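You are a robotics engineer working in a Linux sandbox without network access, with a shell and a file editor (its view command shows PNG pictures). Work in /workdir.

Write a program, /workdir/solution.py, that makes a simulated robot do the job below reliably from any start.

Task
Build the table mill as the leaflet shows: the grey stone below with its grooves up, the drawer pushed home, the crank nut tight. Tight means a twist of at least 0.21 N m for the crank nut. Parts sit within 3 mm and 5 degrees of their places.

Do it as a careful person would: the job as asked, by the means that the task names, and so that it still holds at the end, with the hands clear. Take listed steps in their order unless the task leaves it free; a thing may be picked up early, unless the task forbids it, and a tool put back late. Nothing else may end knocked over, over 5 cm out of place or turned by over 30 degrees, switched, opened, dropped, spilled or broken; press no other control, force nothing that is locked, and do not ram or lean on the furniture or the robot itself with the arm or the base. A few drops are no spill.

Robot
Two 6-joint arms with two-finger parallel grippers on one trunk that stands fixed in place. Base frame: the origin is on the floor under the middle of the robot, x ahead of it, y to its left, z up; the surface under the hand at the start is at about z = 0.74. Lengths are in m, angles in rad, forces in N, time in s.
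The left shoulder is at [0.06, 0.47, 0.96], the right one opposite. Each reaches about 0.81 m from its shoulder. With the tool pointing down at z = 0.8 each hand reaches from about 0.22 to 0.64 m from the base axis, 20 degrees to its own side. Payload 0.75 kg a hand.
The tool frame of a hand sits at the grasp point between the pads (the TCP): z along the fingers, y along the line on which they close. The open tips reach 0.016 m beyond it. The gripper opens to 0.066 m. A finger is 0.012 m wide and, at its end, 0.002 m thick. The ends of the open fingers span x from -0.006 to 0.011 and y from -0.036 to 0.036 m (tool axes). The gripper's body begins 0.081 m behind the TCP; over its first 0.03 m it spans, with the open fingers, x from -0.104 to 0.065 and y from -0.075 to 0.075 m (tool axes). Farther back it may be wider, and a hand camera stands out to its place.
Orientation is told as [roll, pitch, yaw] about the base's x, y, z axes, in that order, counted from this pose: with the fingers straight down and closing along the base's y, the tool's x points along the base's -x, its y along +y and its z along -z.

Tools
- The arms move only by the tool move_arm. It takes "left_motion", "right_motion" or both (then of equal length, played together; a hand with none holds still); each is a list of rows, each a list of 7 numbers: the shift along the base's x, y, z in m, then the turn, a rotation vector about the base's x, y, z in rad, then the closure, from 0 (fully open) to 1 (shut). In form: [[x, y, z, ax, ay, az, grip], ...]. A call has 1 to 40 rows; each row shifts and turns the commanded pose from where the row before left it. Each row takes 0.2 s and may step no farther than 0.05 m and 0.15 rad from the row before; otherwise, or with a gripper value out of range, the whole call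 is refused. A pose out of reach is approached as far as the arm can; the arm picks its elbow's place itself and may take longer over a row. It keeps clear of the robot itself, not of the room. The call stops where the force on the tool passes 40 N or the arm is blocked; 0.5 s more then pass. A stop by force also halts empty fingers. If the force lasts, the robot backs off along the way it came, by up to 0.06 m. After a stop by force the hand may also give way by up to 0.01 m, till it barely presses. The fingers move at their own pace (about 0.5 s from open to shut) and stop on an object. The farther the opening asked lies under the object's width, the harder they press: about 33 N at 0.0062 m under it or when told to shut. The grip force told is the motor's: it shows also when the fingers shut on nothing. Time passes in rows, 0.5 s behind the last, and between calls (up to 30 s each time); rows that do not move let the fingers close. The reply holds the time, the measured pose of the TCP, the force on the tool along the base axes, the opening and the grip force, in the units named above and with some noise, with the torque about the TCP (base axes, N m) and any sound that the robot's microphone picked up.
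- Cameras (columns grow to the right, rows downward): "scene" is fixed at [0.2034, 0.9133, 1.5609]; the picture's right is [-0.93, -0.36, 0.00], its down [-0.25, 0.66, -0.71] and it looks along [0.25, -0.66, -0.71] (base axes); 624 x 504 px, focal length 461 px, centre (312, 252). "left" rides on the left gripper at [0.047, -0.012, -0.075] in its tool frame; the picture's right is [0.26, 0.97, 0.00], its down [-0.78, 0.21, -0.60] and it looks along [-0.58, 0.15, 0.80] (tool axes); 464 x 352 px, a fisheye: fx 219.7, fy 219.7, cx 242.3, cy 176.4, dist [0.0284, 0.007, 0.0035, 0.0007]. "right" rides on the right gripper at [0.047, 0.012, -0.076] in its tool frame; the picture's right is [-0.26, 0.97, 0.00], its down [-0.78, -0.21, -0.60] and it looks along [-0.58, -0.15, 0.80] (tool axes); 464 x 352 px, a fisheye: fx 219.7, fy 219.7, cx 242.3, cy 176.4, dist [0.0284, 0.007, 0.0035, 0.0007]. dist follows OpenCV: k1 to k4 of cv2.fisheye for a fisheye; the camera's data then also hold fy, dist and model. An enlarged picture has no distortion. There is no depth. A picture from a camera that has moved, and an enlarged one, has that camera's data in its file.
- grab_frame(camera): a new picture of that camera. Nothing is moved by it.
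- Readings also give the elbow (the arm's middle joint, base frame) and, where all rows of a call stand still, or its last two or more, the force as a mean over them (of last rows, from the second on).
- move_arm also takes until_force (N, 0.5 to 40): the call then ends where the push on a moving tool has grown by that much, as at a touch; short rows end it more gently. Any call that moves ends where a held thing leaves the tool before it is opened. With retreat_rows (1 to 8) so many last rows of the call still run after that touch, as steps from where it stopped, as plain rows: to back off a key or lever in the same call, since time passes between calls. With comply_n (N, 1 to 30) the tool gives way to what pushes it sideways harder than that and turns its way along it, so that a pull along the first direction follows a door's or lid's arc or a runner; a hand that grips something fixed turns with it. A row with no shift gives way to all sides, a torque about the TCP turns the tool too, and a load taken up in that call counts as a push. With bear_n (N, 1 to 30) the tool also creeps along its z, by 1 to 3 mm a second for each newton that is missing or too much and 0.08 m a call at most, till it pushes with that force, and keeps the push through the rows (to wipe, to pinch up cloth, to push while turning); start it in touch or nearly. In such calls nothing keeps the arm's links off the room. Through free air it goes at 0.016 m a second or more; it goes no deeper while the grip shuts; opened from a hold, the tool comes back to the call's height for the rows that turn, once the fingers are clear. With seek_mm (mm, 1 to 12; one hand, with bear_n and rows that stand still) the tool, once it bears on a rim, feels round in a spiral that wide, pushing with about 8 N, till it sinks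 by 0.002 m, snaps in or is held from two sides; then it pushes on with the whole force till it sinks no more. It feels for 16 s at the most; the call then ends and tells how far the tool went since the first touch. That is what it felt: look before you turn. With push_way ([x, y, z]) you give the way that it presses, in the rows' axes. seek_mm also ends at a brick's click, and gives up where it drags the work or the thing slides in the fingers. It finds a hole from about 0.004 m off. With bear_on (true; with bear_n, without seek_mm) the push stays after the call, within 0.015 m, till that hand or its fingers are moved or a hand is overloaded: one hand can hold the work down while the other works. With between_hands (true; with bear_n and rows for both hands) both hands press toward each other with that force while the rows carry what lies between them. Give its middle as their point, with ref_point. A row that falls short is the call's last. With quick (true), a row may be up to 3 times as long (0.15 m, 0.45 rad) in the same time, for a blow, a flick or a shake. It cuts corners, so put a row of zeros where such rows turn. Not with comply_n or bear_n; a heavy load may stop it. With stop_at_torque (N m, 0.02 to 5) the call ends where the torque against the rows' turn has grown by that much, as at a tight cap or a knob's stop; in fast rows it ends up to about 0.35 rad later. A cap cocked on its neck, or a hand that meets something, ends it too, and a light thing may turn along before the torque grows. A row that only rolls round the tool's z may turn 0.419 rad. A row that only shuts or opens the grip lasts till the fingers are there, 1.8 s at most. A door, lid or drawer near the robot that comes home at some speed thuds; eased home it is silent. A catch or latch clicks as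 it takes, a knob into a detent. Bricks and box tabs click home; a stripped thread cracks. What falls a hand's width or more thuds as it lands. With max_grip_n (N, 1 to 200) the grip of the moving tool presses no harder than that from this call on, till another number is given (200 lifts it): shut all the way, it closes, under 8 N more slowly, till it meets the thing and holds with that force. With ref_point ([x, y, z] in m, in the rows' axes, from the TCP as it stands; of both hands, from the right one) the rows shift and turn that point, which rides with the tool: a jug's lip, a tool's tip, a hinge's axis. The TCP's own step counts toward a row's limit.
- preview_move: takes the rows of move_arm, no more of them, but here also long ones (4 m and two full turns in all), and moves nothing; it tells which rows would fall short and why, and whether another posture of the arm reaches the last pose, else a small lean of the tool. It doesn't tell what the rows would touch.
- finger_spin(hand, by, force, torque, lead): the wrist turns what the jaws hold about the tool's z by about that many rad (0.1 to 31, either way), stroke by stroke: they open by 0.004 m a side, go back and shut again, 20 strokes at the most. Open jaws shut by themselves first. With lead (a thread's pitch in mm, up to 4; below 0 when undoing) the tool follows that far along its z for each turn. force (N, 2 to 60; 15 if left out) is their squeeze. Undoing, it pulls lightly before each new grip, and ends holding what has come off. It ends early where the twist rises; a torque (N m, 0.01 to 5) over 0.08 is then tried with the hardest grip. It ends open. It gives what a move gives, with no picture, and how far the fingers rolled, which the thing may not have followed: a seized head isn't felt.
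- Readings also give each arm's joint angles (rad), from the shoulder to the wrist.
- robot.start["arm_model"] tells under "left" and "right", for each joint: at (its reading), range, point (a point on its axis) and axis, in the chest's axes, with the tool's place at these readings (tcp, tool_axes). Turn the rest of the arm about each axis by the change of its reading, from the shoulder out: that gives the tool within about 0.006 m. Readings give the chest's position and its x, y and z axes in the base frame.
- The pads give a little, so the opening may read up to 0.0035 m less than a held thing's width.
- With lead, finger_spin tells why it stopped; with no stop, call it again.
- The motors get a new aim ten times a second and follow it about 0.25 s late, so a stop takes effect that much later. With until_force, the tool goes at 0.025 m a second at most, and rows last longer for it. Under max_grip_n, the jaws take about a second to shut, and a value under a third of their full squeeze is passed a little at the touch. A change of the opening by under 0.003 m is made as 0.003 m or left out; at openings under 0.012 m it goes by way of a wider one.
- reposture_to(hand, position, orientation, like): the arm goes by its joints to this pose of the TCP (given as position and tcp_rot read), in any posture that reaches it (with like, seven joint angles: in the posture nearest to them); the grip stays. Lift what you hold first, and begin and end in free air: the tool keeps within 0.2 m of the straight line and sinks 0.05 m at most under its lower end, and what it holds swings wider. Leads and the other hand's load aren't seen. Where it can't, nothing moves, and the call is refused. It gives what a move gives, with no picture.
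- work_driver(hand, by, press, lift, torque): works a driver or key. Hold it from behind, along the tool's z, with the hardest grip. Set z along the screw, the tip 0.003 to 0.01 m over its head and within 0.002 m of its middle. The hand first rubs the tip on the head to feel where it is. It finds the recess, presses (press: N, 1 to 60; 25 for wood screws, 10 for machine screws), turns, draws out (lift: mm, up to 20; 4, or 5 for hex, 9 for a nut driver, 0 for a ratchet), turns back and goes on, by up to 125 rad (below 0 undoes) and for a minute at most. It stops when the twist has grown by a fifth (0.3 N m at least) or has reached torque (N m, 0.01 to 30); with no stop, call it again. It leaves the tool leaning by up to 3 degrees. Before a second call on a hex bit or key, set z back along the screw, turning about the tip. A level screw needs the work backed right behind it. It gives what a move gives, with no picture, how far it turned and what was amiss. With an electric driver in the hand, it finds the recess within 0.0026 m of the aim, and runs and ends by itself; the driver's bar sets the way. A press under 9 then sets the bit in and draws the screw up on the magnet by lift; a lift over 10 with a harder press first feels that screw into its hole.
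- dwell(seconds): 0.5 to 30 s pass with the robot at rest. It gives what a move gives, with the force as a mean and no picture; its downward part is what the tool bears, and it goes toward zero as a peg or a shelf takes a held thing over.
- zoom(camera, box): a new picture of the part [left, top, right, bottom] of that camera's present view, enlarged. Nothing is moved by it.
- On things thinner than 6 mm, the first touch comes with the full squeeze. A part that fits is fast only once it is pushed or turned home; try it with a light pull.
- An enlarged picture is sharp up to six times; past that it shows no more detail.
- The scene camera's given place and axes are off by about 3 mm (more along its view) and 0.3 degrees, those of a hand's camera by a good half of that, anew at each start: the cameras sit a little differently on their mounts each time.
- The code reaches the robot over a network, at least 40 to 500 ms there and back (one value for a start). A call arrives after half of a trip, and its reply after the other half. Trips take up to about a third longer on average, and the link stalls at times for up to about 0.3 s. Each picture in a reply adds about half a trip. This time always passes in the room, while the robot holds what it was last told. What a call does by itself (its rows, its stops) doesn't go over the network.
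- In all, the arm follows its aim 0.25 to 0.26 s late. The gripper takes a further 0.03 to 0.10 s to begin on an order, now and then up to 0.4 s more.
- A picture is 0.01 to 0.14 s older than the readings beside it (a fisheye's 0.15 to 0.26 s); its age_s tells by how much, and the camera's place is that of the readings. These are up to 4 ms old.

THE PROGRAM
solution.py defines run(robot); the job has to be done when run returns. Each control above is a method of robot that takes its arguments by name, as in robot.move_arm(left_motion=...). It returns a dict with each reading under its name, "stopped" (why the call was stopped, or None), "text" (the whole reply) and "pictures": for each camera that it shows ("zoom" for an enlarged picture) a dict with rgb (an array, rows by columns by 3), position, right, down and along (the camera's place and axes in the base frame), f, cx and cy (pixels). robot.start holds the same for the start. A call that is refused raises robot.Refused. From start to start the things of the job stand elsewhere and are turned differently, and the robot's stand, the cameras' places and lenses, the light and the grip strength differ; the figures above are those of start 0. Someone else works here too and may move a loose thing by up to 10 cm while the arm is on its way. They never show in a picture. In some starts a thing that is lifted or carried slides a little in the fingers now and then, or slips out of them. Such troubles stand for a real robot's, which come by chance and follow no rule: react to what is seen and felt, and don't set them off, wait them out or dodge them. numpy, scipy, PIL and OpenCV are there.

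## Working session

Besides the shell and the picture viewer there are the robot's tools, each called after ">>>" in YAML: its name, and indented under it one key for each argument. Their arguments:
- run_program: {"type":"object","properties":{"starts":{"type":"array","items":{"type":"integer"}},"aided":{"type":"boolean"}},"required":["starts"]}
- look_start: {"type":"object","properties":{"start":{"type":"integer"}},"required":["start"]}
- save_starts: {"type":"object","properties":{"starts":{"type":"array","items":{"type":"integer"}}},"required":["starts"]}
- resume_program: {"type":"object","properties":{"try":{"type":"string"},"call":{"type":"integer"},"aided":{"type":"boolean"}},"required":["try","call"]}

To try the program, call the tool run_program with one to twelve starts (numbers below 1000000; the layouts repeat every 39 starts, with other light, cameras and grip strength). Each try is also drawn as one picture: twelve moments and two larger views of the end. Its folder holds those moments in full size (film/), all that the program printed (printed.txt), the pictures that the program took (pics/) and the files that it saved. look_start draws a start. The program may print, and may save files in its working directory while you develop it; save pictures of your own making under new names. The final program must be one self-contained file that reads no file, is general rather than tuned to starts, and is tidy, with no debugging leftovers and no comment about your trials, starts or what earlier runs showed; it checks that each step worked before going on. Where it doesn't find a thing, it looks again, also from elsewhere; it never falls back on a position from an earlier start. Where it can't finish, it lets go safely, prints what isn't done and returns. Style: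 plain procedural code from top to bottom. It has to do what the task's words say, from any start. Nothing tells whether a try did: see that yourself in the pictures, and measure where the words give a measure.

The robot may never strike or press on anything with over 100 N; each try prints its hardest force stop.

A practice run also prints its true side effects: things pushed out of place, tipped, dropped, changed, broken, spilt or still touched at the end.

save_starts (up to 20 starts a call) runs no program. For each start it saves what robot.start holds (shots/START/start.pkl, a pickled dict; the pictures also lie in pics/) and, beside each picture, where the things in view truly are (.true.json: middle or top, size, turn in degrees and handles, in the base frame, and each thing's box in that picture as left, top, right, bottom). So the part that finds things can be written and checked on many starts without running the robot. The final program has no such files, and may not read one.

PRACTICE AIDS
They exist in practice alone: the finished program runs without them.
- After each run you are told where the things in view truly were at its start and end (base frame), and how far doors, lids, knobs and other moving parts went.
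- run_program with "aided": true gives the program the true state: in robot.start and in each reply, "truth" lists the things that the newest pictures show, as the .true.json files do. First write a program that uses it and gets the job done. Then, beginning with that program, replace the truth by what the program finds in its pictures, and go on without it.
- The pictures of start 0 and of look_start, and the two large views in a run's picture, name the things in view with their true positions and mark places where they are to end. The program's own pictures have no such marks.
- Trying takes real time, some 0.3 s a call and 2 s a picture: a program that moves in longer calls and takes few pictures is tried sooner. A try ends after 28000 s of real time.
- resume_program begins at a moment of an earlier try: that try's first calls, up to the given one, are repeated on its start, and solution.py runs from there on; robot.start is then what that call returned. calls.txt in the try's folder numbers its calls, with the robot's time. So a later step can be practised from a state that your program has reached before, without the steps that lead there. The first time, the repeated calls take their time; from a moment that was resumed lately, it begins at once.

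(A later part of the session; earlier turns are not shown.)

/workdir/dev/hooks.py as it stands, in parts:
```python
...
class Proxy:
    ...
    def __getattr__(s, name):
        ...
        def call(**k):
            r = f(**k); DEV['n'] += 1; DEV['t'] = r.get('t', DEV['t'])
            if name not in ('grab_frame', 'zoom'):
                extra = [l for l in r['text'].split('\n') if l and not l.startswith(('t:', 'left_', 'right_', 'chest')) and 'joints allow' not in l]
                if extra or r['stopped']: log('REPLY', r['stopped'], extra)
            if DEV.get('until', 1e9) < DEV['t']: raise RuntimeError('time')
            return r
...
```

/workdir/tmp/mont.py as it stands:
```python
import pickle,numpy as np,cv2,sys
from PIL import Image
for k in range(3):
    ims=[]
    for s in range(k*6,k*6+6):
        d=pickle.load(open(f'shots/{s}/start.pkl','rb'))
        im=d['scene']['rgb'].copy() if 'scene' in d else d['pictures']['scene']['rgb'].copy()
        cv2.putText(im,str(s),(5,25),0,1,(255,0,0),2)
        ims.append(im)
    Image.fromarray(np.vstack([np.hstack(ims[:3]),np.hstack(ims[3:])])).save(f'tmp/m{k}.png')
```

```bash
cd /workdir && for s in 0 3 8 12; do echo "== $s"; grep -n "REPLY\|Setback\|> mount\|> hand_over\|> take_stock\|END" runs/032_start$s/log.txt | cut -c1-170 | head -48; done
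```

```text
== 0
53:[33 92 36] > mount drawer
117:[118 208 53] > mount bed
164:[174 291 68] > mount spindle
212:[231 378 83] > mount rynd
269:[294 458 90] > mount runner
423:[465 672 116] > mount case
470:[524 752 127] > mount damsel
517:[580 832 142] > mount leg1
565:[633 904 147] > mount leg2
626:[699 988 152] > mount leg3
706:[794 1127 171]   REPLY stopped in row 1 (left hand): the force on the tool passed its limit at 51 N (the readings are from after the stop); the commanded pose is now 
708:[795 1129 171]   REPLY None ['heard: thud, thud, thud, thud', 'stops so far: 1, the hardest at 51 N']
709:[796 1130 171]   REPLY None ['stops so far: 1, the hardest at 51 N']
710:[797 1131 171]   REPLY None ['stops so far: 1, the hardest at 51 N']
712:[798 1133 171]   REPLY None ['stops so far: 1, the hardest at 51 N']
713:[799 1134 171]   REPLY None ['stops so far: 1, the hardest at 51 N']
719:[802 1134 174]   ! Setback the leg is not where it should be
720:[802 1134 174]  ! Setback the leg is not where it should be
722:[802 1134 174] > take_stock
723:[803 1143 174]  REPLY None ['stops so far: 1, the hardest at 51 N']
725:[804 1147 174]  REPLY None ['stops so far: 1, the hardest at 51 N']
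742:[814 1186 245]  REPLY None ['stops so far: 1, the hardest at 51 N']
747:[816 1196 251]  REPLY None ['stops so far: 1, the hardest at 51 N']
752:[818 1206 257]  REPLY None ['stops so far: 1, the hardest at 51 N']
757:[820 1216 263]  REPLY None ['stops so far: 1, the hardest at 51 N']
762:[822 1228 270]  REPLY None ['stops so far: 1, the hardest at 51 N']
767:[824 1235 273]  REPLY None ['stops so far: 1, the hardest at 51 N']
772:[826 1245 278]  REPLY None ['stops so far: 1, the hardest at 51 N']
777:[828 1255 284]  REPLY None ['stops so far: 1, the hardest at 51 N']
782:[829 1255 289] > mount leg3
786:[832 1273 294]   REPLY None ['stops so far: 1, the hardest at 51 N']
790:[835 1275 294]   REPLY None ['stops so far: 1, the hardest at 51 N']
792:[836 1276 294]   REPLY None ['stops so far: 1, the hardest at 51 N']
793:[837 1278 294]   REPLY None ['stops so far: 1, the hardest at 51 N']
798:[839 1280 294]   REPLY None ['stops so far: 1, the hardest at 51 N']
799:[840 1281 294]   REPLY None ['stops so far: 1, the hardest at 51 N']
800:[841 1282 294]   REPLY None ['stops so far: 1, the hardest at 51 N']
803:[842 1283 294]   REPLY None ['stops so far: 1, the hardest at 51 N']
805:[843 1285 294]   REPLY None ['stops so far: 1, the hardest at 51 N']
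806:[844 1286 294]   REPLY None ['stops so far: 1, the hardest at 51 N']
807:[845 1288 294]   REPLY None ['stops so far: 1, the hardest at 51 N']
808:[846 1289 294]   REPLY None ['stops so far: 1, the hardest at 51 N']
813:[849 1299 296]   REPLY None ['stops so far: 1, the hardest at 51 N']
815:[850 1304 296]   REPLY None ['stops so far: 1, the hardest at 51 N']
820:[854 1308 298]   REPLY None ['stops so far: 1, the hardest at 51 N']
822:[855 1310 298]   REPLY None ['stops so far: 1, the hardest at 51 N']
828:[859 1314 301]   REPLY None ['stops so far: 1, the hardest at 51 N']
830:[860 1315 301]   REPLY None ['stops so far: 1, the hardest at 51 N']
== 3
53:[33 91 37] > mount drawer
122:[124 212 55] > mount bed
169:[173 278 66] > mount spindle
226:[240 367 84] > mount rynd
283:[307 449 93] > mount runner
340:[377 534 106] > mount case
387:[435 603 112] > mount damsel
458:[523 717 137] > mount leg1
499:[574 790 141]   REPLY None ['heard: thud']
506:[581 796 144]   ! Setback the leg is not where it should be
507:[581 796 144]  ! Setback the leg is not where it should be
509:[581 796 144] > take_stock
523:[592 810 155] > mount leg1
526:[594 810 155]  ! Setback no hand can get at the leg
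528:[594 810 155] > take_stock
541:[605 826 156] > mount leg1
544:[607 826 157]  ! Setback no hand can get at the leg
546:[607 826 157] > take_stock
559:[618 833 158] > mount leg1
562:[620 833 158]  ! Setback no hand can get at the leg
564:[620 833 158] > take_stock
577:[631 840 159] > mount leg1
580:[633 840 160]  ! Setback no hand can get at the leg
582:[633 840 160] > take_stock
595:[644 847 161] > mount leg1
598:[646 847 161]  ! Setback no hand can get at the leg
600:[646 847 161] > take_stock
613:[657 854 163] > mount leg1
616:[659 854 163]  ! Setback no hand can get at the leg
618:[659 854 163] > take_stock
631:[670 861 164] > mount leg1
634:[672 861 165]  ! Setback no hand can get at the leg
636:[672 861 165] > take_stock
649:[683 868 166] > mount leg1
652:[685 868 166]  ! Setback no hand can get at the leg
657:[687 875 166] END MB 401
== 8
53:[33 86 37] > mount drawer
172:[168 248 60] > mount bed
186:[184 274 64]   REPLY stopped in row 1 (left hand): the force on the tool passed its limit at 40 N (the readings are from after the stop); the commanded pose is now th
188:[185 275 64]   REPLY None ['stops so far: 1, the hardest at 40 N']
190:[186 276 64]   REPLY None ['stops so far: 1, the hardest at 40 N']
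191:[187 278 64]   REPLY None ['stops so far: 1, the hardest at 40 N']
192:[188 279 64]   REPLY None ['stops so far: 1, the hardest at 40 N']
193:[189 280 64]   REPLY None ['stops so far: 1, the hardest at 40 N']
195:[190 281 64]   REPLY None ['stops so far: 1, the hardest at 40 N']
196:[191 282 64]   REPLY None ['stops so far: 1, the hardest at 40 N']
198:[191 282 64]   ! Setback the left hand missed the bed
199:[191 282 64]  ! Setback the left hand missed the bed
201:[191 282 64] > take_stock
202:[192 288 64]  REPLY None ['stops so far: 1, the hardest at 40 N']
204:[193 290 64]  REPLY None ['stops so far: 1, the hardest at 40 N']
222:[202 290 66] > mount bed
226:[205 302 69]   REPLY None ['stops so far: 1, the hardest at 40 N']
230:[208 303 69]   REPLY None ['stops so far: 1, the hardest at 40 N']
231:[209 304 69]   REPLY None ['stops so far: 1, the hardest at 40 N']
233:[210 306 69]   REPLY None ['stops so far: 1, the hardest at 40 N']
234:[211 307 69]   REPLY None ['stops so far: 1, the hardest at 40 N']
238:[213 308 70]   REPLY None ['stops so far: 1, the hardest at 40 N']
240:[214 309 70]   REPLY None ['stops so far: 1, the hardest at 40 N']
241:[215 310 70]   REPLY None ['stops so far: 1, the hardest at 40 N']
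242:[216 311 70]   REPLY None ['stops so far: 1, the hardest at 40 N']
245:[217 317 70]   REPLY None ['stops so far: 1, the hardest at 40 N']
247:[218 318 70]   REPLY None ['stops so far: 1, the hardest at 40 N']
248:[219 320 70]   REPLY None ['stops so far: 1, the hardest at 40 N']
249:[220 321 70]   REPLY None ['stops so far: 1, the hardest at 40 N']
250:[221 322 70]   REPLY None ['stops so far: 1, the hardest at 40 N']
251:[222 324 70]   REPLY None ['stops so far: 1, the hardest at 40 N']
256:[225 331 72]   REPLY None ['stops so far: 1, the hardest at 40 N']
258:[226 336 73]   REPLY None ['stops so far: 1, the hardest at 40 N']
263:[230 340 76]   REPLY None ['stops so far: 1, the hardest at 40 N']
265:[231 341 76]   REPLY None ['stops so far: 1, the hardest at 40 N']
266:[232 342 76]   REPLY None ['stops so far: 1, the hardest at 40 N']
272:[236 346 78]   REPLY None ['stops so far: 1, the hardest at 40 N']
274:[237 347 78]   REPLY None ['stops so far: 1, the hardest at 40 N']
276:[238 348 78]   REPLY None ['stops so far: 1, the hardest at 40 N']
277:[239 349 78]   REPLY None ['stops so far: 1, the hardest at 40 N']
278:[240 350 78]   REPLY None ['stops so far: 1, the hardest at 40 N']
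280:[241 351 78]   REPLY None ['stops so far: 1, the hardest at 40 N']
281:[242 352 78]   REPLY None ['stops so far: 1, the hardest at 40 N']
282:[243 353 78]   REPLY None ['stops so far: 1, the hardest at 40 N']
283:[244 354 78]   REPLY None ['stops so far: 1, the hardest at 40 N']
284:[245 355 78]   REPLY None ['stops so far: 1, the hardest at 40 N']
290:[249 357 78]   REPLY None ['stops so far: 1, the hardest at 40 N']
291:[250 358 78]   REPLY None ['stops so far: 1, the hardest at 40 N']
== 12
64:[33 103 47] > mount drawer
181:[174 295 70] > mount bed
196:[192 335 76]   REPLY stopped in row 4 (left hand): the held thing left the tool; the commanded pose is now the measured one ['stopped in row 4 (left hand): the held t
197:[192 335 76]   ! Setback the left arm stopped in row 4 (left hand): the held thing left the tool
198:[192 335 76]  ! Setback the left arm stopped in row 4 (left hand): the held thing left the tool
200:[192 335 76] > take_stock
219:[203 347 81] > mount bed
276:[267 442 91] > mount spindle
322:[327 530 98] > mount rynd
384:[402 639 107] > mount runner
432:[458 725 113] > mount case
489:[528 820 121] > mount damsel
536:[585 911 133] > mount leg1
584:[638 991 138] > mount leg2
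630:[691 1070 143] > mount leg3
721:[790 1224 160] > mount leg4
769:[845 1316 170] > mount frame
787:[864 1347 174]  > hand_over right
840:[922 1443 183] > mount hopper
858:[943 1477 186]  > hand_over right
910:[1001 1564 190] > mount crank
1011:[1132 1777 217] > mount lid
1059:[1185 1858 222] > mount nut
1422:[1518 2524 246]  REPLY stopped in row 4 (right hand): the force on the tool passed its limit at 40 N (the readings are from after the stop); the commanded pose is no
1423:[1519 2526 246]  REPLY None ['stops so far: 1, the hardest at 40 N']
1425:[1520 2527 246]  REPLY None ['stops so far: 1, the hardest at 40 N']
1427:[1521 2528 246]  REPLY None ['stops so far: 1, the hardest at 40 N']
1428:[1522 2530 246]  REPLY None ['stops so far: 1, the hardest at 40 N']
1429:[1523 2531 246]  REPLY None ['stops so far: 1, the hardest at 40 N']
1430:[1524 2532 246]  REPLY None ['stops so far: 1, the hardest at 40 N']
1431:[1525 2534 246]  REPLY None ['stops so far: 1, the hardest at 40 N']
1433:[1526 2536 246]  REPLY None ['stops so far: 1, the hardest at 40 N']
1434:[1527 2537 246]  REPLY None ['stops so far: 1, the hardest at 40 N']
1436:[1527 2537 246]  ! Setback the right arm stopped in row 4 (right hand): the force on the tool passed its limit at 40 N (the readings are from after the stop)
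1438:[1527 2537 246] > take_stock
1439:[1528 2542 246]  REPLY None ['stops so far: 1, the hardest at 40 N']
1441:[1529 2547 246]  REPLY None ['stops so far: 1, the hardest at 40 N']
1446:[1539 2558 247]  REPLY None ['stops so far: 1, the hardest at 40 N']
1452:[1542 2561 247]  REPLY None ['stops so far: 1, the hardest at 40 N']
1454:[1543 2563 247]  REPLY None ['stops so far: 1, the hardest at 40 N']
1460:[1546 2566 248]  REPLY None ['stops so far: 1, the hardest at 40 N']
1461:[1547 2568 248]  REPLY None ['stops so far: 1, the hardest at 40 N']
1462:[1548 2569 248]  REPLY None ['stops so far: 1, the hardest at 40 N']
1465:[1549 2571 248]  REPLY None ['stops so far: 1, the hardest at 40 N']
1467:[1550 2574 248]  REPLY None ['stops so far: 1, the hardest at 40 N']
1469:[1551 2576 248]  REPLY None ['stops so far: 1, the hardest at 40 N']
1471:[1552 2579 248]  REPLY None ['stops so far: 1, the hardest at 40 N']
1477:[1555 2583 249]  REPLY None ['stops so far: 1, the hardest at 40 N']
```

View /workdir/runs/032_start0/film.png

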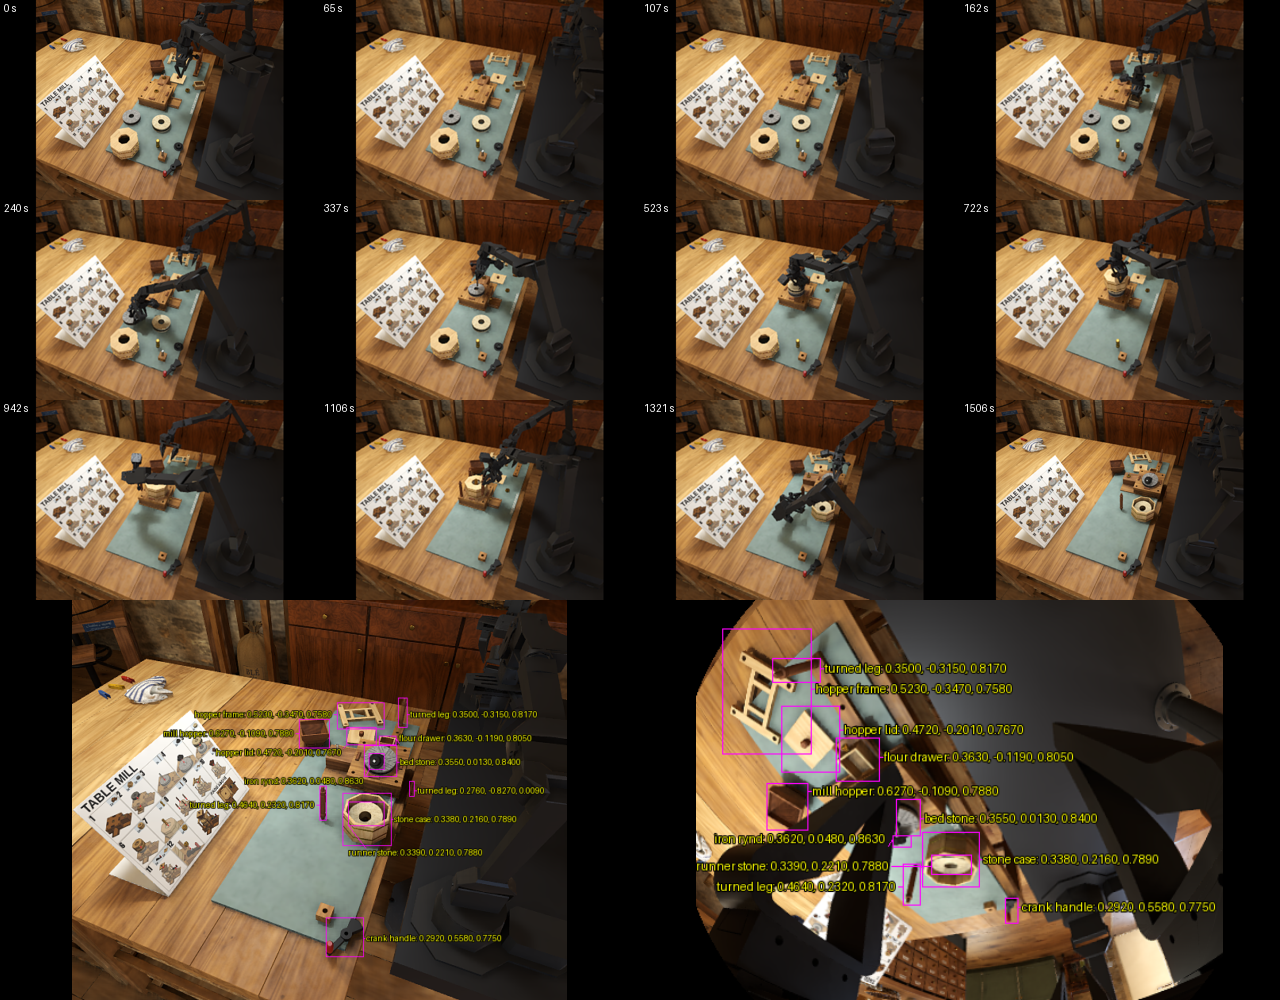

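```bash
cd /workdir && sed -i "s/and 'joints allow' not in l\]/and 'joints allow' not in l and 'stops so far' not in l]/" dev/hooks.py && sed -n 626,722p runs/032_start0/log.txt | grep -v "calibrate\|stops so far: 1, the hardest at 51 N'\]$" | cut -c1-170
```

```text
[699 988 152] > mount leg3
[701 988 152]  all_in_place (2) True
[701 988 153]  plan_fetching (0) leg3 3.6 right tilt 8 camz 0.13 w 16.2 at [2.9 1.7 101.6]
[701 988 153]  > take leg3 0.045
[702 996 153]   travel (1) right [-2.1 11.6 0.9 29.3 31.3 26.4]
[704 996 154]   measure leg3 True score 0.59 r:0.59/101 s:0.59/185 moved [0.2 0.3 0.2 6.1 1.8 0]
[706 1000 154]   settle (2) right [-0.5 0.5 -0.8 -2.1 -3.1 -0.9]
[708 1003 154]   slide (2) right left -2.0 [2.2 1.6 1.8 4.4 -2.3 -1.3] [-5.5 -4.5 -0.3]
[709 1003 154]   measure leg3 True score 0.64 r:0.64/158 moved [-0.5 -0.3 0.3 -2.5 1.9 0]
[710 1005 154]   settle (1) right [0.5 0 -0.1 3.3 -0.1 -0.8]
[713 1009 154]   slide (3) right left -0.3 [0.4 0.3 0.2 -4 8.9 0] [-0.4 -1.6 2.2]
[713 1009 154]   settle (0) right [0.4 0.3 0.2 -4 8.9 0]
[714 1010 154]   set_opening (1) right 0.0 -> 16.2
[718 1016 154]   slide (4) right left -0.0 [-0.4 -0.3 0 18.1 -28.4 -2.4] [-0.3 -0.5 -4.9]
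[720 1016 155]   measure leg3 True score 0.64 r:0.58/173 s:0.73/124 moved [0.8 0.3 -0.2 14.6 -23.9 7.5]
[720 1016 157]  > set_down right 0.015 0.015
[721 1022 157]   travel (1) right [1 2 4.1 7.1 0.8 -6.8]
[725 1028 160]   measure leg3 True score 0.55 r:0.50/173 l:0.60/105 s:0.59/90 moved [0 0 -0.3 -1.5 1.8 10]
[727 1034 160]   settle (2) right [-0.2 -0.4 0.6 -3.2 5.2 2.2]
[728 1035 160]   slide (1) right left 0.5 [0.3 1 -0.6 -5 9 4.2] [1.1 1.5 3.3]
[731 1035 162]   measure leg3 True score 0.57 r:0.51/172 l:0.66/102 s:0.59/108 moved [-0.1 0 -0.2 0.3 2 4]
[731 1035 162]   settle (0) right [0.7 0.7 -3.1 -6.6 3.6 -0.5]
[733 1040 162]   slide (2) right left 0.4 [-0.2 1.2 -0.3 -1.6 3.9 5.6] [-0.1 -1.4 3.1]
[735 1042 162]   settle (2) right [-0.1 -0.1 0.7 -1.4 4 11.7]
[738 1046 162]   slide (3) right left -0.7 [0.7 0.7 0.7 -1.9 4.3 13.2] [0.4 0.5 4.4]
[741 1046 165]   measure leg3 True score 0.57 r:0.51/171 l:0.66/81 s:0.61/102 moved [-0.1 0.1 0.2 2 -0.3 8.2]
[743 1052 165]   relax (2) right [-1.8 -1.2 4.2]
[744 1053 165]   set_opening (1) right 27.2 -> 27.0
[746 1056 165]   slide (2) right left 1.2 [-0.1 -0.8 1.2 16.3 -17.9 -2.7] [-2.4 -1.9 -2.6]
[748 1059 165]   slide (2) right left -0.1 [-0.2 0.6 -0.1 22.3 -26.8 -6] [0.2 0.4 -4.9]
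[751 1059 167]   measure leg3 True score 0.64 r:0.57/118 l:0.70/135 s:0.62/111 moved [0.7 0.7 0.4 0.8 3.6 2.2]
[751 1059 167]  plan_fetching (0) leg3 2.4 left tilt 37 camz -0.61 w 16.3 at [-1.1 2 102.1]
[751 1059 167]  > take leg3 0.045
[752 1069 168]   travel (1) right [-4.2 -2.8 -8.3 -9.7 0 17.4]
[753 1075 169]   travel (1) left [0.7 -1.8 -6.1 38.1 18.1 20.6]
[755 1075 169]   measure leg3 True score 0.76 l:0.74/137 s:0.79/163 moved [0 0.1 -0.2 1.1 1.2 0]
[756 1077 169]   settle (1) left [1 -1.1 0.8 1.1 4.5 -4.4]
[758 1080 169]   slide (2) left left -0.7 [0.3 -0.7 1.1 -2.6 -1.2 -2.9] [-5.9 12.2 2.1]
[759 1080 169]   measure leg3 True score 0.80 l:0.80/169 moved [0.1 0.3 0.2 -2.3 2.3 0]
[759 1080 169]   settle (0) left [-0.5 -1.3 0.2 -2.3 -0.2 -2.3]
[762 1084 169]   slide (3) left left 0.5 [0.6 0.2 -0.5 -2.4 1.5 -1.1] [-5 12.1 2]
[762 1084 169]   settle (0) left [0.6 0.2 -0.5 -2.4 1.5 -1.1]
[763 1086 169]   set_opening (1) left 0.0 -> 16.2
[767 1092 169]   slide (4) left left -0.8 [-1.2 -0.8 -0.8 -19.3 0.7 -10.6] [-1.2 3.6 -3.5]
[769 1092 169]   measure leg3 True score 0.79 l:0.77/193 s:0.83/123 moved [-0.5 0.5 0.8 -10.5 2.3 3.8]
[769 1092 169]  > set_down left 0.015 0.015 0
[770 1101 170]   travel (1) left [-0.1 4.1 -14.1 -0.7 43.5 0.3]
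[774 1106 171]   measure leg3 True score 0.69 l:0.77/193 r:0.57/93 s:0.67/199 moved [0.3 0.2 0 4 0.7 2.4]
[774 1106 171]   OFF leg3 [5.1 -3.3 58.2 -31.9 -38.9] yaw 0.2 left
[776 1110 171]   settle (2) left [-0.2 -0.6 0.5 -1 1.1 -3.6]
[777 1112 171]   slide (1) left left 0.4 [1 0.3 -0.5 5.4 -0.9 -2.7] [1 -0.1 2.3]
[780 1112 171]   measure leg3 True score 0.67 l:0.74/194 r:0.71/94 s:0.59/195 moved [-0.2 -0.1 0 -0.5 0.9 3.5]
[780 1112 171]   OFF leg3 [-0.6 -0.1 26.8 -3.5 4.6] yaw 0.4 left
[780 1112 171]   settle (0) left [0.6 0.1 -2.8 5.2 -0.7 -7.7]
[782 1115 171]   slide (2) left left -0.2 [1 -0.4 0.3 5.9 -1.1 2.2] [-1.3 -0.2 2.9]
[784 1117 171]   settle (2) left [0.4 -0.5 0.4 -1.2 -5.5 1.1]
[788 1122 171]   slide (4) left left -0.1 [-1.5 0.5 0 7.9 -1.5 -0.1] [1.3 -0.8 2.5]
[791 1122 171]   measure leg3 True score 0.75 l:0.78/186 r:0.90/77 s:0.65/173 moved [-0.8 0 0.1 5.8 29.1 23.2]
[791 1122 171]   OFF leg3 [-0.7 0.3 0.5 23 24.5] yaw 1.4 left
[793 1126 171]   relax (2) left [1.2 -1.9 4.9]
[794 1127 171]   REPLY stopped in row 1 (left hand): the force on the tool passed its limit at 51 N (the readings are from after the stop); the commanded pose is now the 
[794 1127 171]   set_opening (1) left 27.2 -> 32.0
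[797 1131 171]   slide (3) left left -0.1 [-0.6 0.4 -0.3 -50.4 8.4 12.6] [0.6 -1.6 -5]
[799 1134 171]   slide (2) left left -1.5 [-1 0.2 -1.8 -52.1 10.6 5] [1.1 -0.9 -5.2]
[802 1134 174]   measure leg3 False score 0.02 l:0.05/141 s:0.00/215 moved [0 0 0 0 0 0]
[802 1134 174]   OFF leg3 [-1.1 0.8 0 24.1 22.3] yaw 1.1 free
[802 1134 174]   ! Setback the leg is not where it should be
[802 1134 174]  ! Setback the leg is not where it should be
[802 1134 174] PRINT Trying anew: the leg is not where it should be.
[802 1134 174] > take_stock
```

```bash
cd /workdir && sed -n 458,524p runs/032_start3/log.txt | cut -c1-170
```

```text
[523 717 137] > mount leg1
[525 717 137]  all_in_place (2) True
[525 717 138]  plan_fetching (0) leg1 2.5 left tilt 38 camz -0.61 w 16.3 at [-1.1 2 102.1]
[525 717 138]  > take leg1 0.045
[526 727 138]   travel (1) right [-2 -1.4 -2 22.9 -25.7 -2.9]
[527 734 139]   travel (1) left [-0.4 -1.4 -1.7 28 14.3 12.4]
[528 734 139]   calibrate left True score 0.69/691 [-0.5 -0.9 2.5 -5.1 0.8 -0.9] r [-0.5 -0.6 2.2 -4.6 0.8 -0.8]
[529 734 139]   measure leg1 True score 0.77 l:0.79/141 s:0.76/189 moved [-0.1 -0.3 0.4 1 -2.3 0]
[531 737 139]   settle (2) left [0.5 -0.5 0.7 -4.4 -1 -1.1]
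[533 740 139]   slide (2) left left -0.3 [1.5 1 0.3 -6.1 -5.2 0.6] [-7.4 14.5 0.9]
[534 740 139]   calibrate left True score 0.72/601 [-0.1 0 1.1 -2.7 1.6 -0.9] r [-0.3 -0.3 2.2 -5 2 -1.3]
[534 740 139]   measure leg1 True score 0.78 l:0.78/172 moved [-0.1 0.3 0.3 1.6 1.3 0]
[535 742 139]   settle (1) left [0.5 0.4 -1.9 -1.7 -5.2 3.6]
[537 744 139]   slide (2) left left -3.6 [0.3 -1.8 4.2 -2 -2.4 3.8] [-6.8 15.5 0.5]
[540 748 139]   settle (3) left [-1.4 -0.4 -1.2 -10 -3.6 -0.2]
[541 749 139]   set_opening (1) left 0.0 -> 16.0
[545 755 139]   slide (4) left left -2.5 [2 0.9 -2.5 -8.3 -5.2 0.3] [-4.2 8.3 -3.6]
[546 755 139]   calibrate left True score 0.68/700 [-0.1 -0.4 1.6 -3.3 1.6 1] r [-0.2 -0.3 1.9 -4.3 2.1 0.7]
[547 755 139]   measure leg1 True score 0.76 l:0.74/197 s:0.78/177 moved [-0.4 0.7 -1.4 -10.5 -0.5 4.4]
[547 755 139]  > set_down left 0.015 0.015 0
[548 762 140]   travel (1) left [0.2 -2.8 -5.2 1.5 7.2 3]
[550 768 140]   calibrate left True score 0.69/315 [-0.3 0.7 -0.4 1.2 -2 -0.5] r [-0.3 0.5 0.1 0.1 -1.3 -0.3]
[551 768 141]   calibrate right True score 0.65/300 [0 0.5 0.1 -0.1 -1.9 0.9] r [0 0.4 0 -0.1 -1.7 0.8]
[552 768 141]   measure leg1 True score 0.77 l:0.76/198 r:0.79/102 s:0.78/178 moved [-0.2 0.1 -0.3 1.3 1.2 8.8]
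[552 768 141]   OFF leg1 [-0.1 3.6 48.1 3 -4.6] yaw 0.4 left
[553 770 141]   settle (1) left [0.7 -1.6 1.2 -9.5 0.8 -5.8]
[554 772 141]   slide (1) left left -2.2 [1.7 -0.1 2.4 -5.5 6.9 -12.1] [3.2 -2 2.4]
[555 772 141]   calibrate left True score 0.70/289 [0 0.1 -0.1 0 -1.1 -0.2] r [-0.2 0.5 0 0.1 -2 -0.4]
[556 772 141]   calibrate right True score 0.66/395 [0 0 -0.2 1.3 -0.6 0.5] r [0 0.4 -0.2 1 -2.1 1.2]
[557 772 141]   measure leg1 True score 0.75 l:0.74/177 r:0.75/108 s:0.75/179 moved [-0.2 0.1 0.1 1.2 -0.1 1.7]
[557 772 141]   OFF leg1 [-1.4 -0.4 25.1 4.6 -7.5] yaw 0.6 left
[557 772 141]   settle (0) left [1.4 0.4 -1.1 -5.6 6.8 -11.2]
[559 775 141]   slide (2) left left 0.3 [0.7 1.2 -0.1 -2.7 8.1 -14.2] [1.2 -0.6 3]
[563 779 141]   settle (4) left [0.7 -0.9 1.7 -9.4 -2.8 -0.7]
[567 784 141]   slide (4) left left -0.8 [-0.5 -0.1 0.8 -9.1 -3.2 -4.9] [10.3 -7.6 0.8]
[568 784 141]   calibrate left True score 0.75/236 [-0.3 0.1 -0.3 0.1 -1.1 -0.3] r [-0.4 0.2 -0.3 0.1 -1.9 -0.4]
[569 784 141]   calibrate right True score 0.66/438 [0.1 0 -0.1 0.8 -0.7 0.3] r [0.1 0.4 -0.3 1.6 -2.4 1.3]
[570 784 141]   measure leg1 True score 0.78 l:0.72/142 r:0.76/100 s:0.84/161 moved [-0.3 0.3 0.1 12.2 12.8 14.6]
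[570 784 141]   OFF leg1 [-0.5 0.5 0.6 23.8 12.8] yaw 1.1 left
[572 788 141]   relax (2) left [10 -7.6 1.5]
[573 789 141]   set_opening (1) left 27.0 -> 27.2
[574 790 141]   REPLY None ['heard: thud']
[576 793 141]   slide (3) left left 0.4 [-1.9 -2.4 0.1 -17.5 -17.2 -9.4] [5.1 -2.8 -2.7]
[578 796 141]   slide (2) left left -0.7 [0.4 -0.7 -0.5 -12.8 -9.7 -6.6] [13 -6.9 -0.3]
[579 796 142]   calibrate left True score 0.67/325 [-0.4 0.7 -0.4 -0.7 -1.9 1] r [-0.5 0.7 -0.6 -0.7 -2.6 0.8]
[580 796 142]   calibrate right True score 0.64/439 [0 0.1 0.1 0.1 -0.4 1.1] r [0.1 0.4 -0.1 1.6 -2.6 2.2]
[581 796 144]   measure leg1 False score 0.04 l:0.06/113 r:0.09/135 s:0.01/205 moved [0 0 0 0 0 0]
[581 796 144]   OFF leg1 [-0.9 1.2 0 18.5 13.6] yaw 1.4 free
[581 796 144]   ! Setback the leg is not where it should be
[581 796 144]  ! Setback the leg is not where it should be
[581 796 144] PRINT Trying anew: the leg is not where it should be.
[581 796 144] > take_stock
[582 805 144]  travel (1) left [-7.1 -1.2 -9.5 32.9 20.2 -32.7]
[583 810 144]  travel (1) right [-3 -1.6 -9.7 -16 10.7 33.8]
[584 810 145]  check_base 0.67/700 [0.3 -0.3 -1.8]
[592 810 145]  measure leg2 True score 0.81 s:0.82/97 s:0.80/108 moved [0.1 0 0 0 -0.4 0]
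[592 810 145]  measure leg3 True score 0.77 s:0.79/103 s:0.74/82 moved [0.1 -0.1 0 -0.8 -2.2 0]
[592 810 145]  measure leg4 True score 0.78 s:0.78/99 s:0.77/76 moved [0.1 -0.1 0 0.1 -0.1 0]
[592 810 145]  measure frame True score 0.86 s:0.86/300 s:0.87/300 moved [0.3 0.4 -0.8 2.3 -0.4 -0.1]
[592 810 145]  measure hopper True score 0.73 s:0.74/300 s:0.70/300 s:0.74/300 s:0.74/300 moved [0 -0.1 0.2 1.2 -1.1 0.1]
[592 810 145]  measure crank True score 0.70 s:0.71/171 s:0.69/219 moved [0 0.2 -0.2 4 1.1 2.3]
[592 810 145]  measure lid True score 0.76 s:0.77/254 s:0.76/275 s:0.75/287 moved [0.3 0.6 -1.2 2.5 -0.9 -0.1]
[592 810 145]  measure nut True score 0.79 s:0.79/65 s:0.80/72 s:0.79/77 moved [0.1 0.1 -0.1 -1.1 2.1 -10.4]
[592 810 148]  finds leg1 False 0.27@[236. 263.] 0.23@[762. 554.] 0.21@[759. 344.] 0.21@[773. 475.] 0.19@[274. 94.]
[592 810 155]  finds leg1 True 0.51@[701. -50.] 0.49@[701. -50.] 0.37@[700. -51.] 0.29@[292. 66.] 0.28@[290. 66.]
[592 810 155] > mount leg1
[594 810 155]  all_in_place (2) True
```

```bash
cd /workdir && ls runs/032_start3 && ls runs/032_start3/pics | wc -l && ls runs/032_start3/pics | tail -70 | head -20; sed -n 565,580p runs/032_start3/calls.txt | cut -c1-250; grep -n "" runs/032_start3/joints.txt | tail -22 | cut -c1-250 | head -14
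```

```text
calls.txt
dbg
film
film.png
joints.txt
log.txt
pics
printed.txt
solution.py
620
691_zoom.json
691_zoom.png
692_zoom.json
692_zoom.png
695_zoom.json
695_zoom.png
696_zoom.json
696_zoom.png
697_zoom.json
697_zoom.png
698_zoom.json
698_zoom.png
699_zoom.json
699_zoom.png
700_zoom.json
700_zoom.png
701_zoom.json
701_zoom.png
702_zoom.json
702_zoom.png
565 781.7 s move_arm
566 783.0 s move_arm
567 784.1 s move_arm
568 784.3 s grab_frame
569 784.7 s zoom
570 785.0 s zoom
571 786.6 s move_arm
572 787.9 s move_arm
573 788.9 s move_arm
574 790.2 s move_arm
575 791.5 s move_arm
576 792.8 s move_arm
577 794.5 s move_arm
578 796.0 s move_arm
579 796.1 s grab_frame
580 796.5 s zoom
355:left None -0.5847 0.7248 1.0929 -0.1797 0.6892 0.265 -0.5887 0.6933 1.0795 -0.1498 0.6859 0.2376 -0.0006 -0.011 -0.005 0.0025 0.0018 -0.003 1.7 -1.6 -4.7 -0.1 -0.11 -0.04 0.0272
356:left None -0.5847 0.7131 1.0912 -0.1752 0.697 0.257 -0.5938 0.6814 1.0836 -0.1434 0.6929 0.228 -0.0038 -0.011 0.0006 0.0025 0.0018 -0.003 5.1 -2.8 -2.7 -0.06 -0.11 -0.03 0.0272
357:left None -0.5843 0.6746 1.0894 -0.1761 0.7258 0.2583 -0.5902 0.643 1.0946 -0.1423 0.7205 0.2274 -0.0038 -0.011 0.005 0.0025 0.0018 -0.003 11.6 -7.6 -1.0 -0.08 -0.1 -0.03 0.0272
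358:left None -0.5857 0.6379 1.126 -0.1713 0.7282 0.2528 -0.5886 0.6085 1.1292 -0.1438 0.7207 0.2298 -0.0006 -0.011 0.005 0.0025 0.0018 -0.003 13.0 -6.9 -0.3 0.06 0.09 -0.06 0.0272
359:left None -1.4439 -0.2258 1.5554 -0.0085 1.7309 -0.096 -1.4636 -0.2375 1.5758 0.0074 1.725 -0.108 -0.0038 -0.011 0.005 0.0025 0.0018 -0.003 1.6 -4.8 3.0 -0.11 0.09 0.03 0.0272
360:right None 1.3827 -0.1337 1.4562 0.0543 1.851 0.1078 1.3975 -0.1528 1.4928 0.033 1.8332 0.1133 0.0038 -0.011 0.005 -0.0025 0.0018 0.003 2.4 6.9 4.5 0.06 0.05 0.12 0.066
361:left None -1.4579 -0.1949 1.5635 -0.026 1.7408 -0.0812 -1.4764 -0.1979 1.5901 -0.0148 1.7268 -0.0858 -0.0038 0.011 0.005 -0.0025 0.0018 0.003 1.4 -2.4 4.0 0.1 -0.06 0.09 0.0272
362:right None 1.3814 -0.1359 1.4916 0.066 1.8317 0.0755 1.3878 -0.1498 1.5249 0.0499 1.8116 0.0753 -0.0038 -0.0081 0.005 0.0025 -0.0018 -0.003 -0.4 5.9 4.6 -0.12 -0.04 -0.09 0.066
363:left None -1.4594 -0.218 1.5722 -0.0257 1.7271 -0.0813 -1.4679 -0.2336 1.5962 -0.0127 1.7165 -0.0846 0.0037 -0.011 0.005 -0.0008 -0.0018 0.003 -0.8 -6.7 4.9 0.1 -0.01 0.06 0.0272
364:right None 1.383 -0.1258 1.4914 0.0655 1.8417 0.0775 1.4003 -0.1296 1.5122 0.0414 1.8203 0.0854 0.0038 0.011 -0.005 -0.0025 0.0018 0.003 -0.3 -5.6 -5.7 0.09 0.06 0.13 0.066
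365:left None -1.458 -0.1983 1.5737 -0.0221 1.7365 -0.0796 -1.4656 -0.202 1.5841 -0.0119 1.7263 -0.0837 0.0038 0.011 -0.005 -0.0001 0.0018 0.003 -1.3 4.7 -3.6 0.07 -0.06 0.08 0.0272
366:right None 1.386 -0.1416 1.4871 0.0603 1.83 0.0785 1.3985 -0.1642 1.5266 0.0412 1.8073 0.0785 0.0022 -0.011 0.005 -0.0025 -0.0018 -0.003 1.3 6.9 4.6 -0.1 0.07 -0.07 0.066
367:left None -1.4588 -0.2157 1.5702 -0.0261 1.7309 -0.0809 -1.4649 -0.2349 1.5826 -0.0178 1.7186 -0.0892 0.0038 -0.011 -0.005 -0.0025 -0.0018 -0.0017 -0.3 -0.7 -3.8 0.0 -0.09 -0.07 0.0272
368:right None 1.3846 -0.1316 1.4933 0.0669 1.8366 0.0772 1.391 -0.1367 1.5308 0.0503 1.8144 0.086 -0.0038 0.011 0.005 0.0025 0.0018 0.003 0.6 0.7 3.4 0.05 -0.02 0.07 0.066
```

```bash
cd /workdir && ls runs/032_start3/pics/ | grep png | awk -F_ '$1>560 && $1<600' | tr '\n' ' '; cat dev/mont.py | head -20
```

```text
563_left.png 564_zoom.png 565_zoom.png 566_zoom.png 567_zoom.png 568_zoom.png 571_left.png 572_zoom.png 577_left.png 590_left.png 591_zoom.png 594_left.png 595_zoom.png 596_zoom.png 599_left.png import sys,cv2,numpy as np,glob
# usage: mont.py cols width files...
cols=int(sys.argv[1]); W=int(sys.argv[2]); fs=sys.argv[3:]
ims=[cv2.imread(f) for f in fs]; w=W//cols
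ims=[cv2.resize(i,(w,int(i.shape[0]*w/i.shape[1])),interpolation=cv2.INTER_AREA) for i in ims]
for i,f in zip(ims,fs): cv2.putText(i,f.split('/')[-1][:-4],(4,14),0,0.45,(0,255,255),1)
h=max(i.shape[0] for i in ims); out=np.zeros((h*((len(ims)+cols-1)//cols),w*cols,3),np.uint8)
for k,i in enumerate(ims): out[k//cols*h:k//cols*h+i.shape[0],k%cols*w:k%cols*w+w]=i
cv2.imwrite('/workdir/tmp/a.png',out)
```

```bash
cd /workdir && cat runs/032_start3/pics/599_left.json | cut -c1-500; echo; ls runs/032_start3/pics/ | grep png | awk -F_ '$1>598 && $1<650' | tr '\n' ' '; ls runs/032_start3/dbg | tr '\n' ' '
```

```text
{"position": [0.5194, 0.1342, 0.9614], "right": [0.5203, 0.8369, -0.1695], "down": [0.3071, 0.0018, 0.9516], "along": [0.7968, -0.5473, -0.2561], "f": 219.7, "cx": 242.3, "cy": 176.4, "fy": 219.7, "dist": [0.0284, 0.007, 0.0035, 0.0007], "model": "fisheye", "age_s": 0.251}

599_left.png 600_zoom.png 601_zoom.png 612_left.png 613_zoom.png 614_zoom.png 624_left.png 625_zoom.png 626_zoom.png 629_zoom.png 630_zoom.png 631_zoom.png 632_zoom.png 633_zoom.png 634_zoom.png 635_zoom.png 636_zoom.png 637_zoom.png 638_zoom.png 639_zoom.png 642_zoom.png 643_zoom.png 644_zoom.png 645_zoom.png 646_zoom.png 647_zoom.png 648_zoom.png 649_zoom.png 0444_damsel_left.jpg 0454_damsel_left.jpg 0454_damsel_scene.jpg 0581_leg1_left.jpg 0581_leg1_right.jpg 0581_leg1_scene.jpg state_100.pkl state_124.pkl state_126.pkl state_144.pkl state_173.pkl state_175.pkl state_192.pkl state_240.pkl state_242.pkl state_262.pkl state_307.pkl state_309.pkl state_329.pkl state_33.pkl state_35.pkl state_377.pkl state_379.pkl state_399.pkl state_435.pkl state_437.pkl state_454.pkl state_523.pkl state_525.pkl state_547.pkl state_58.pkl state_581.pkl state_592.pkl state_594.pkl state_605.pkl state_607.pkl state_618.pkl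 state_620.pkl state_631.pkl state_633.pkl state_644.pkl state_646.pkl state_657.pkl state_659.pkl state_670.pkl state_672.pkl state_683.pkl state_687.pkl 
```

```bash
cd /workdir && P=runs/032_start3/pics; python3 dev/mont.py 3 1380 $P/612_left.png $P/613_zoom.png $P/614_zoom.png $P/624_left.png $P/625_zoom.png $P/626_zoom.png
```

```text
(no output)
```

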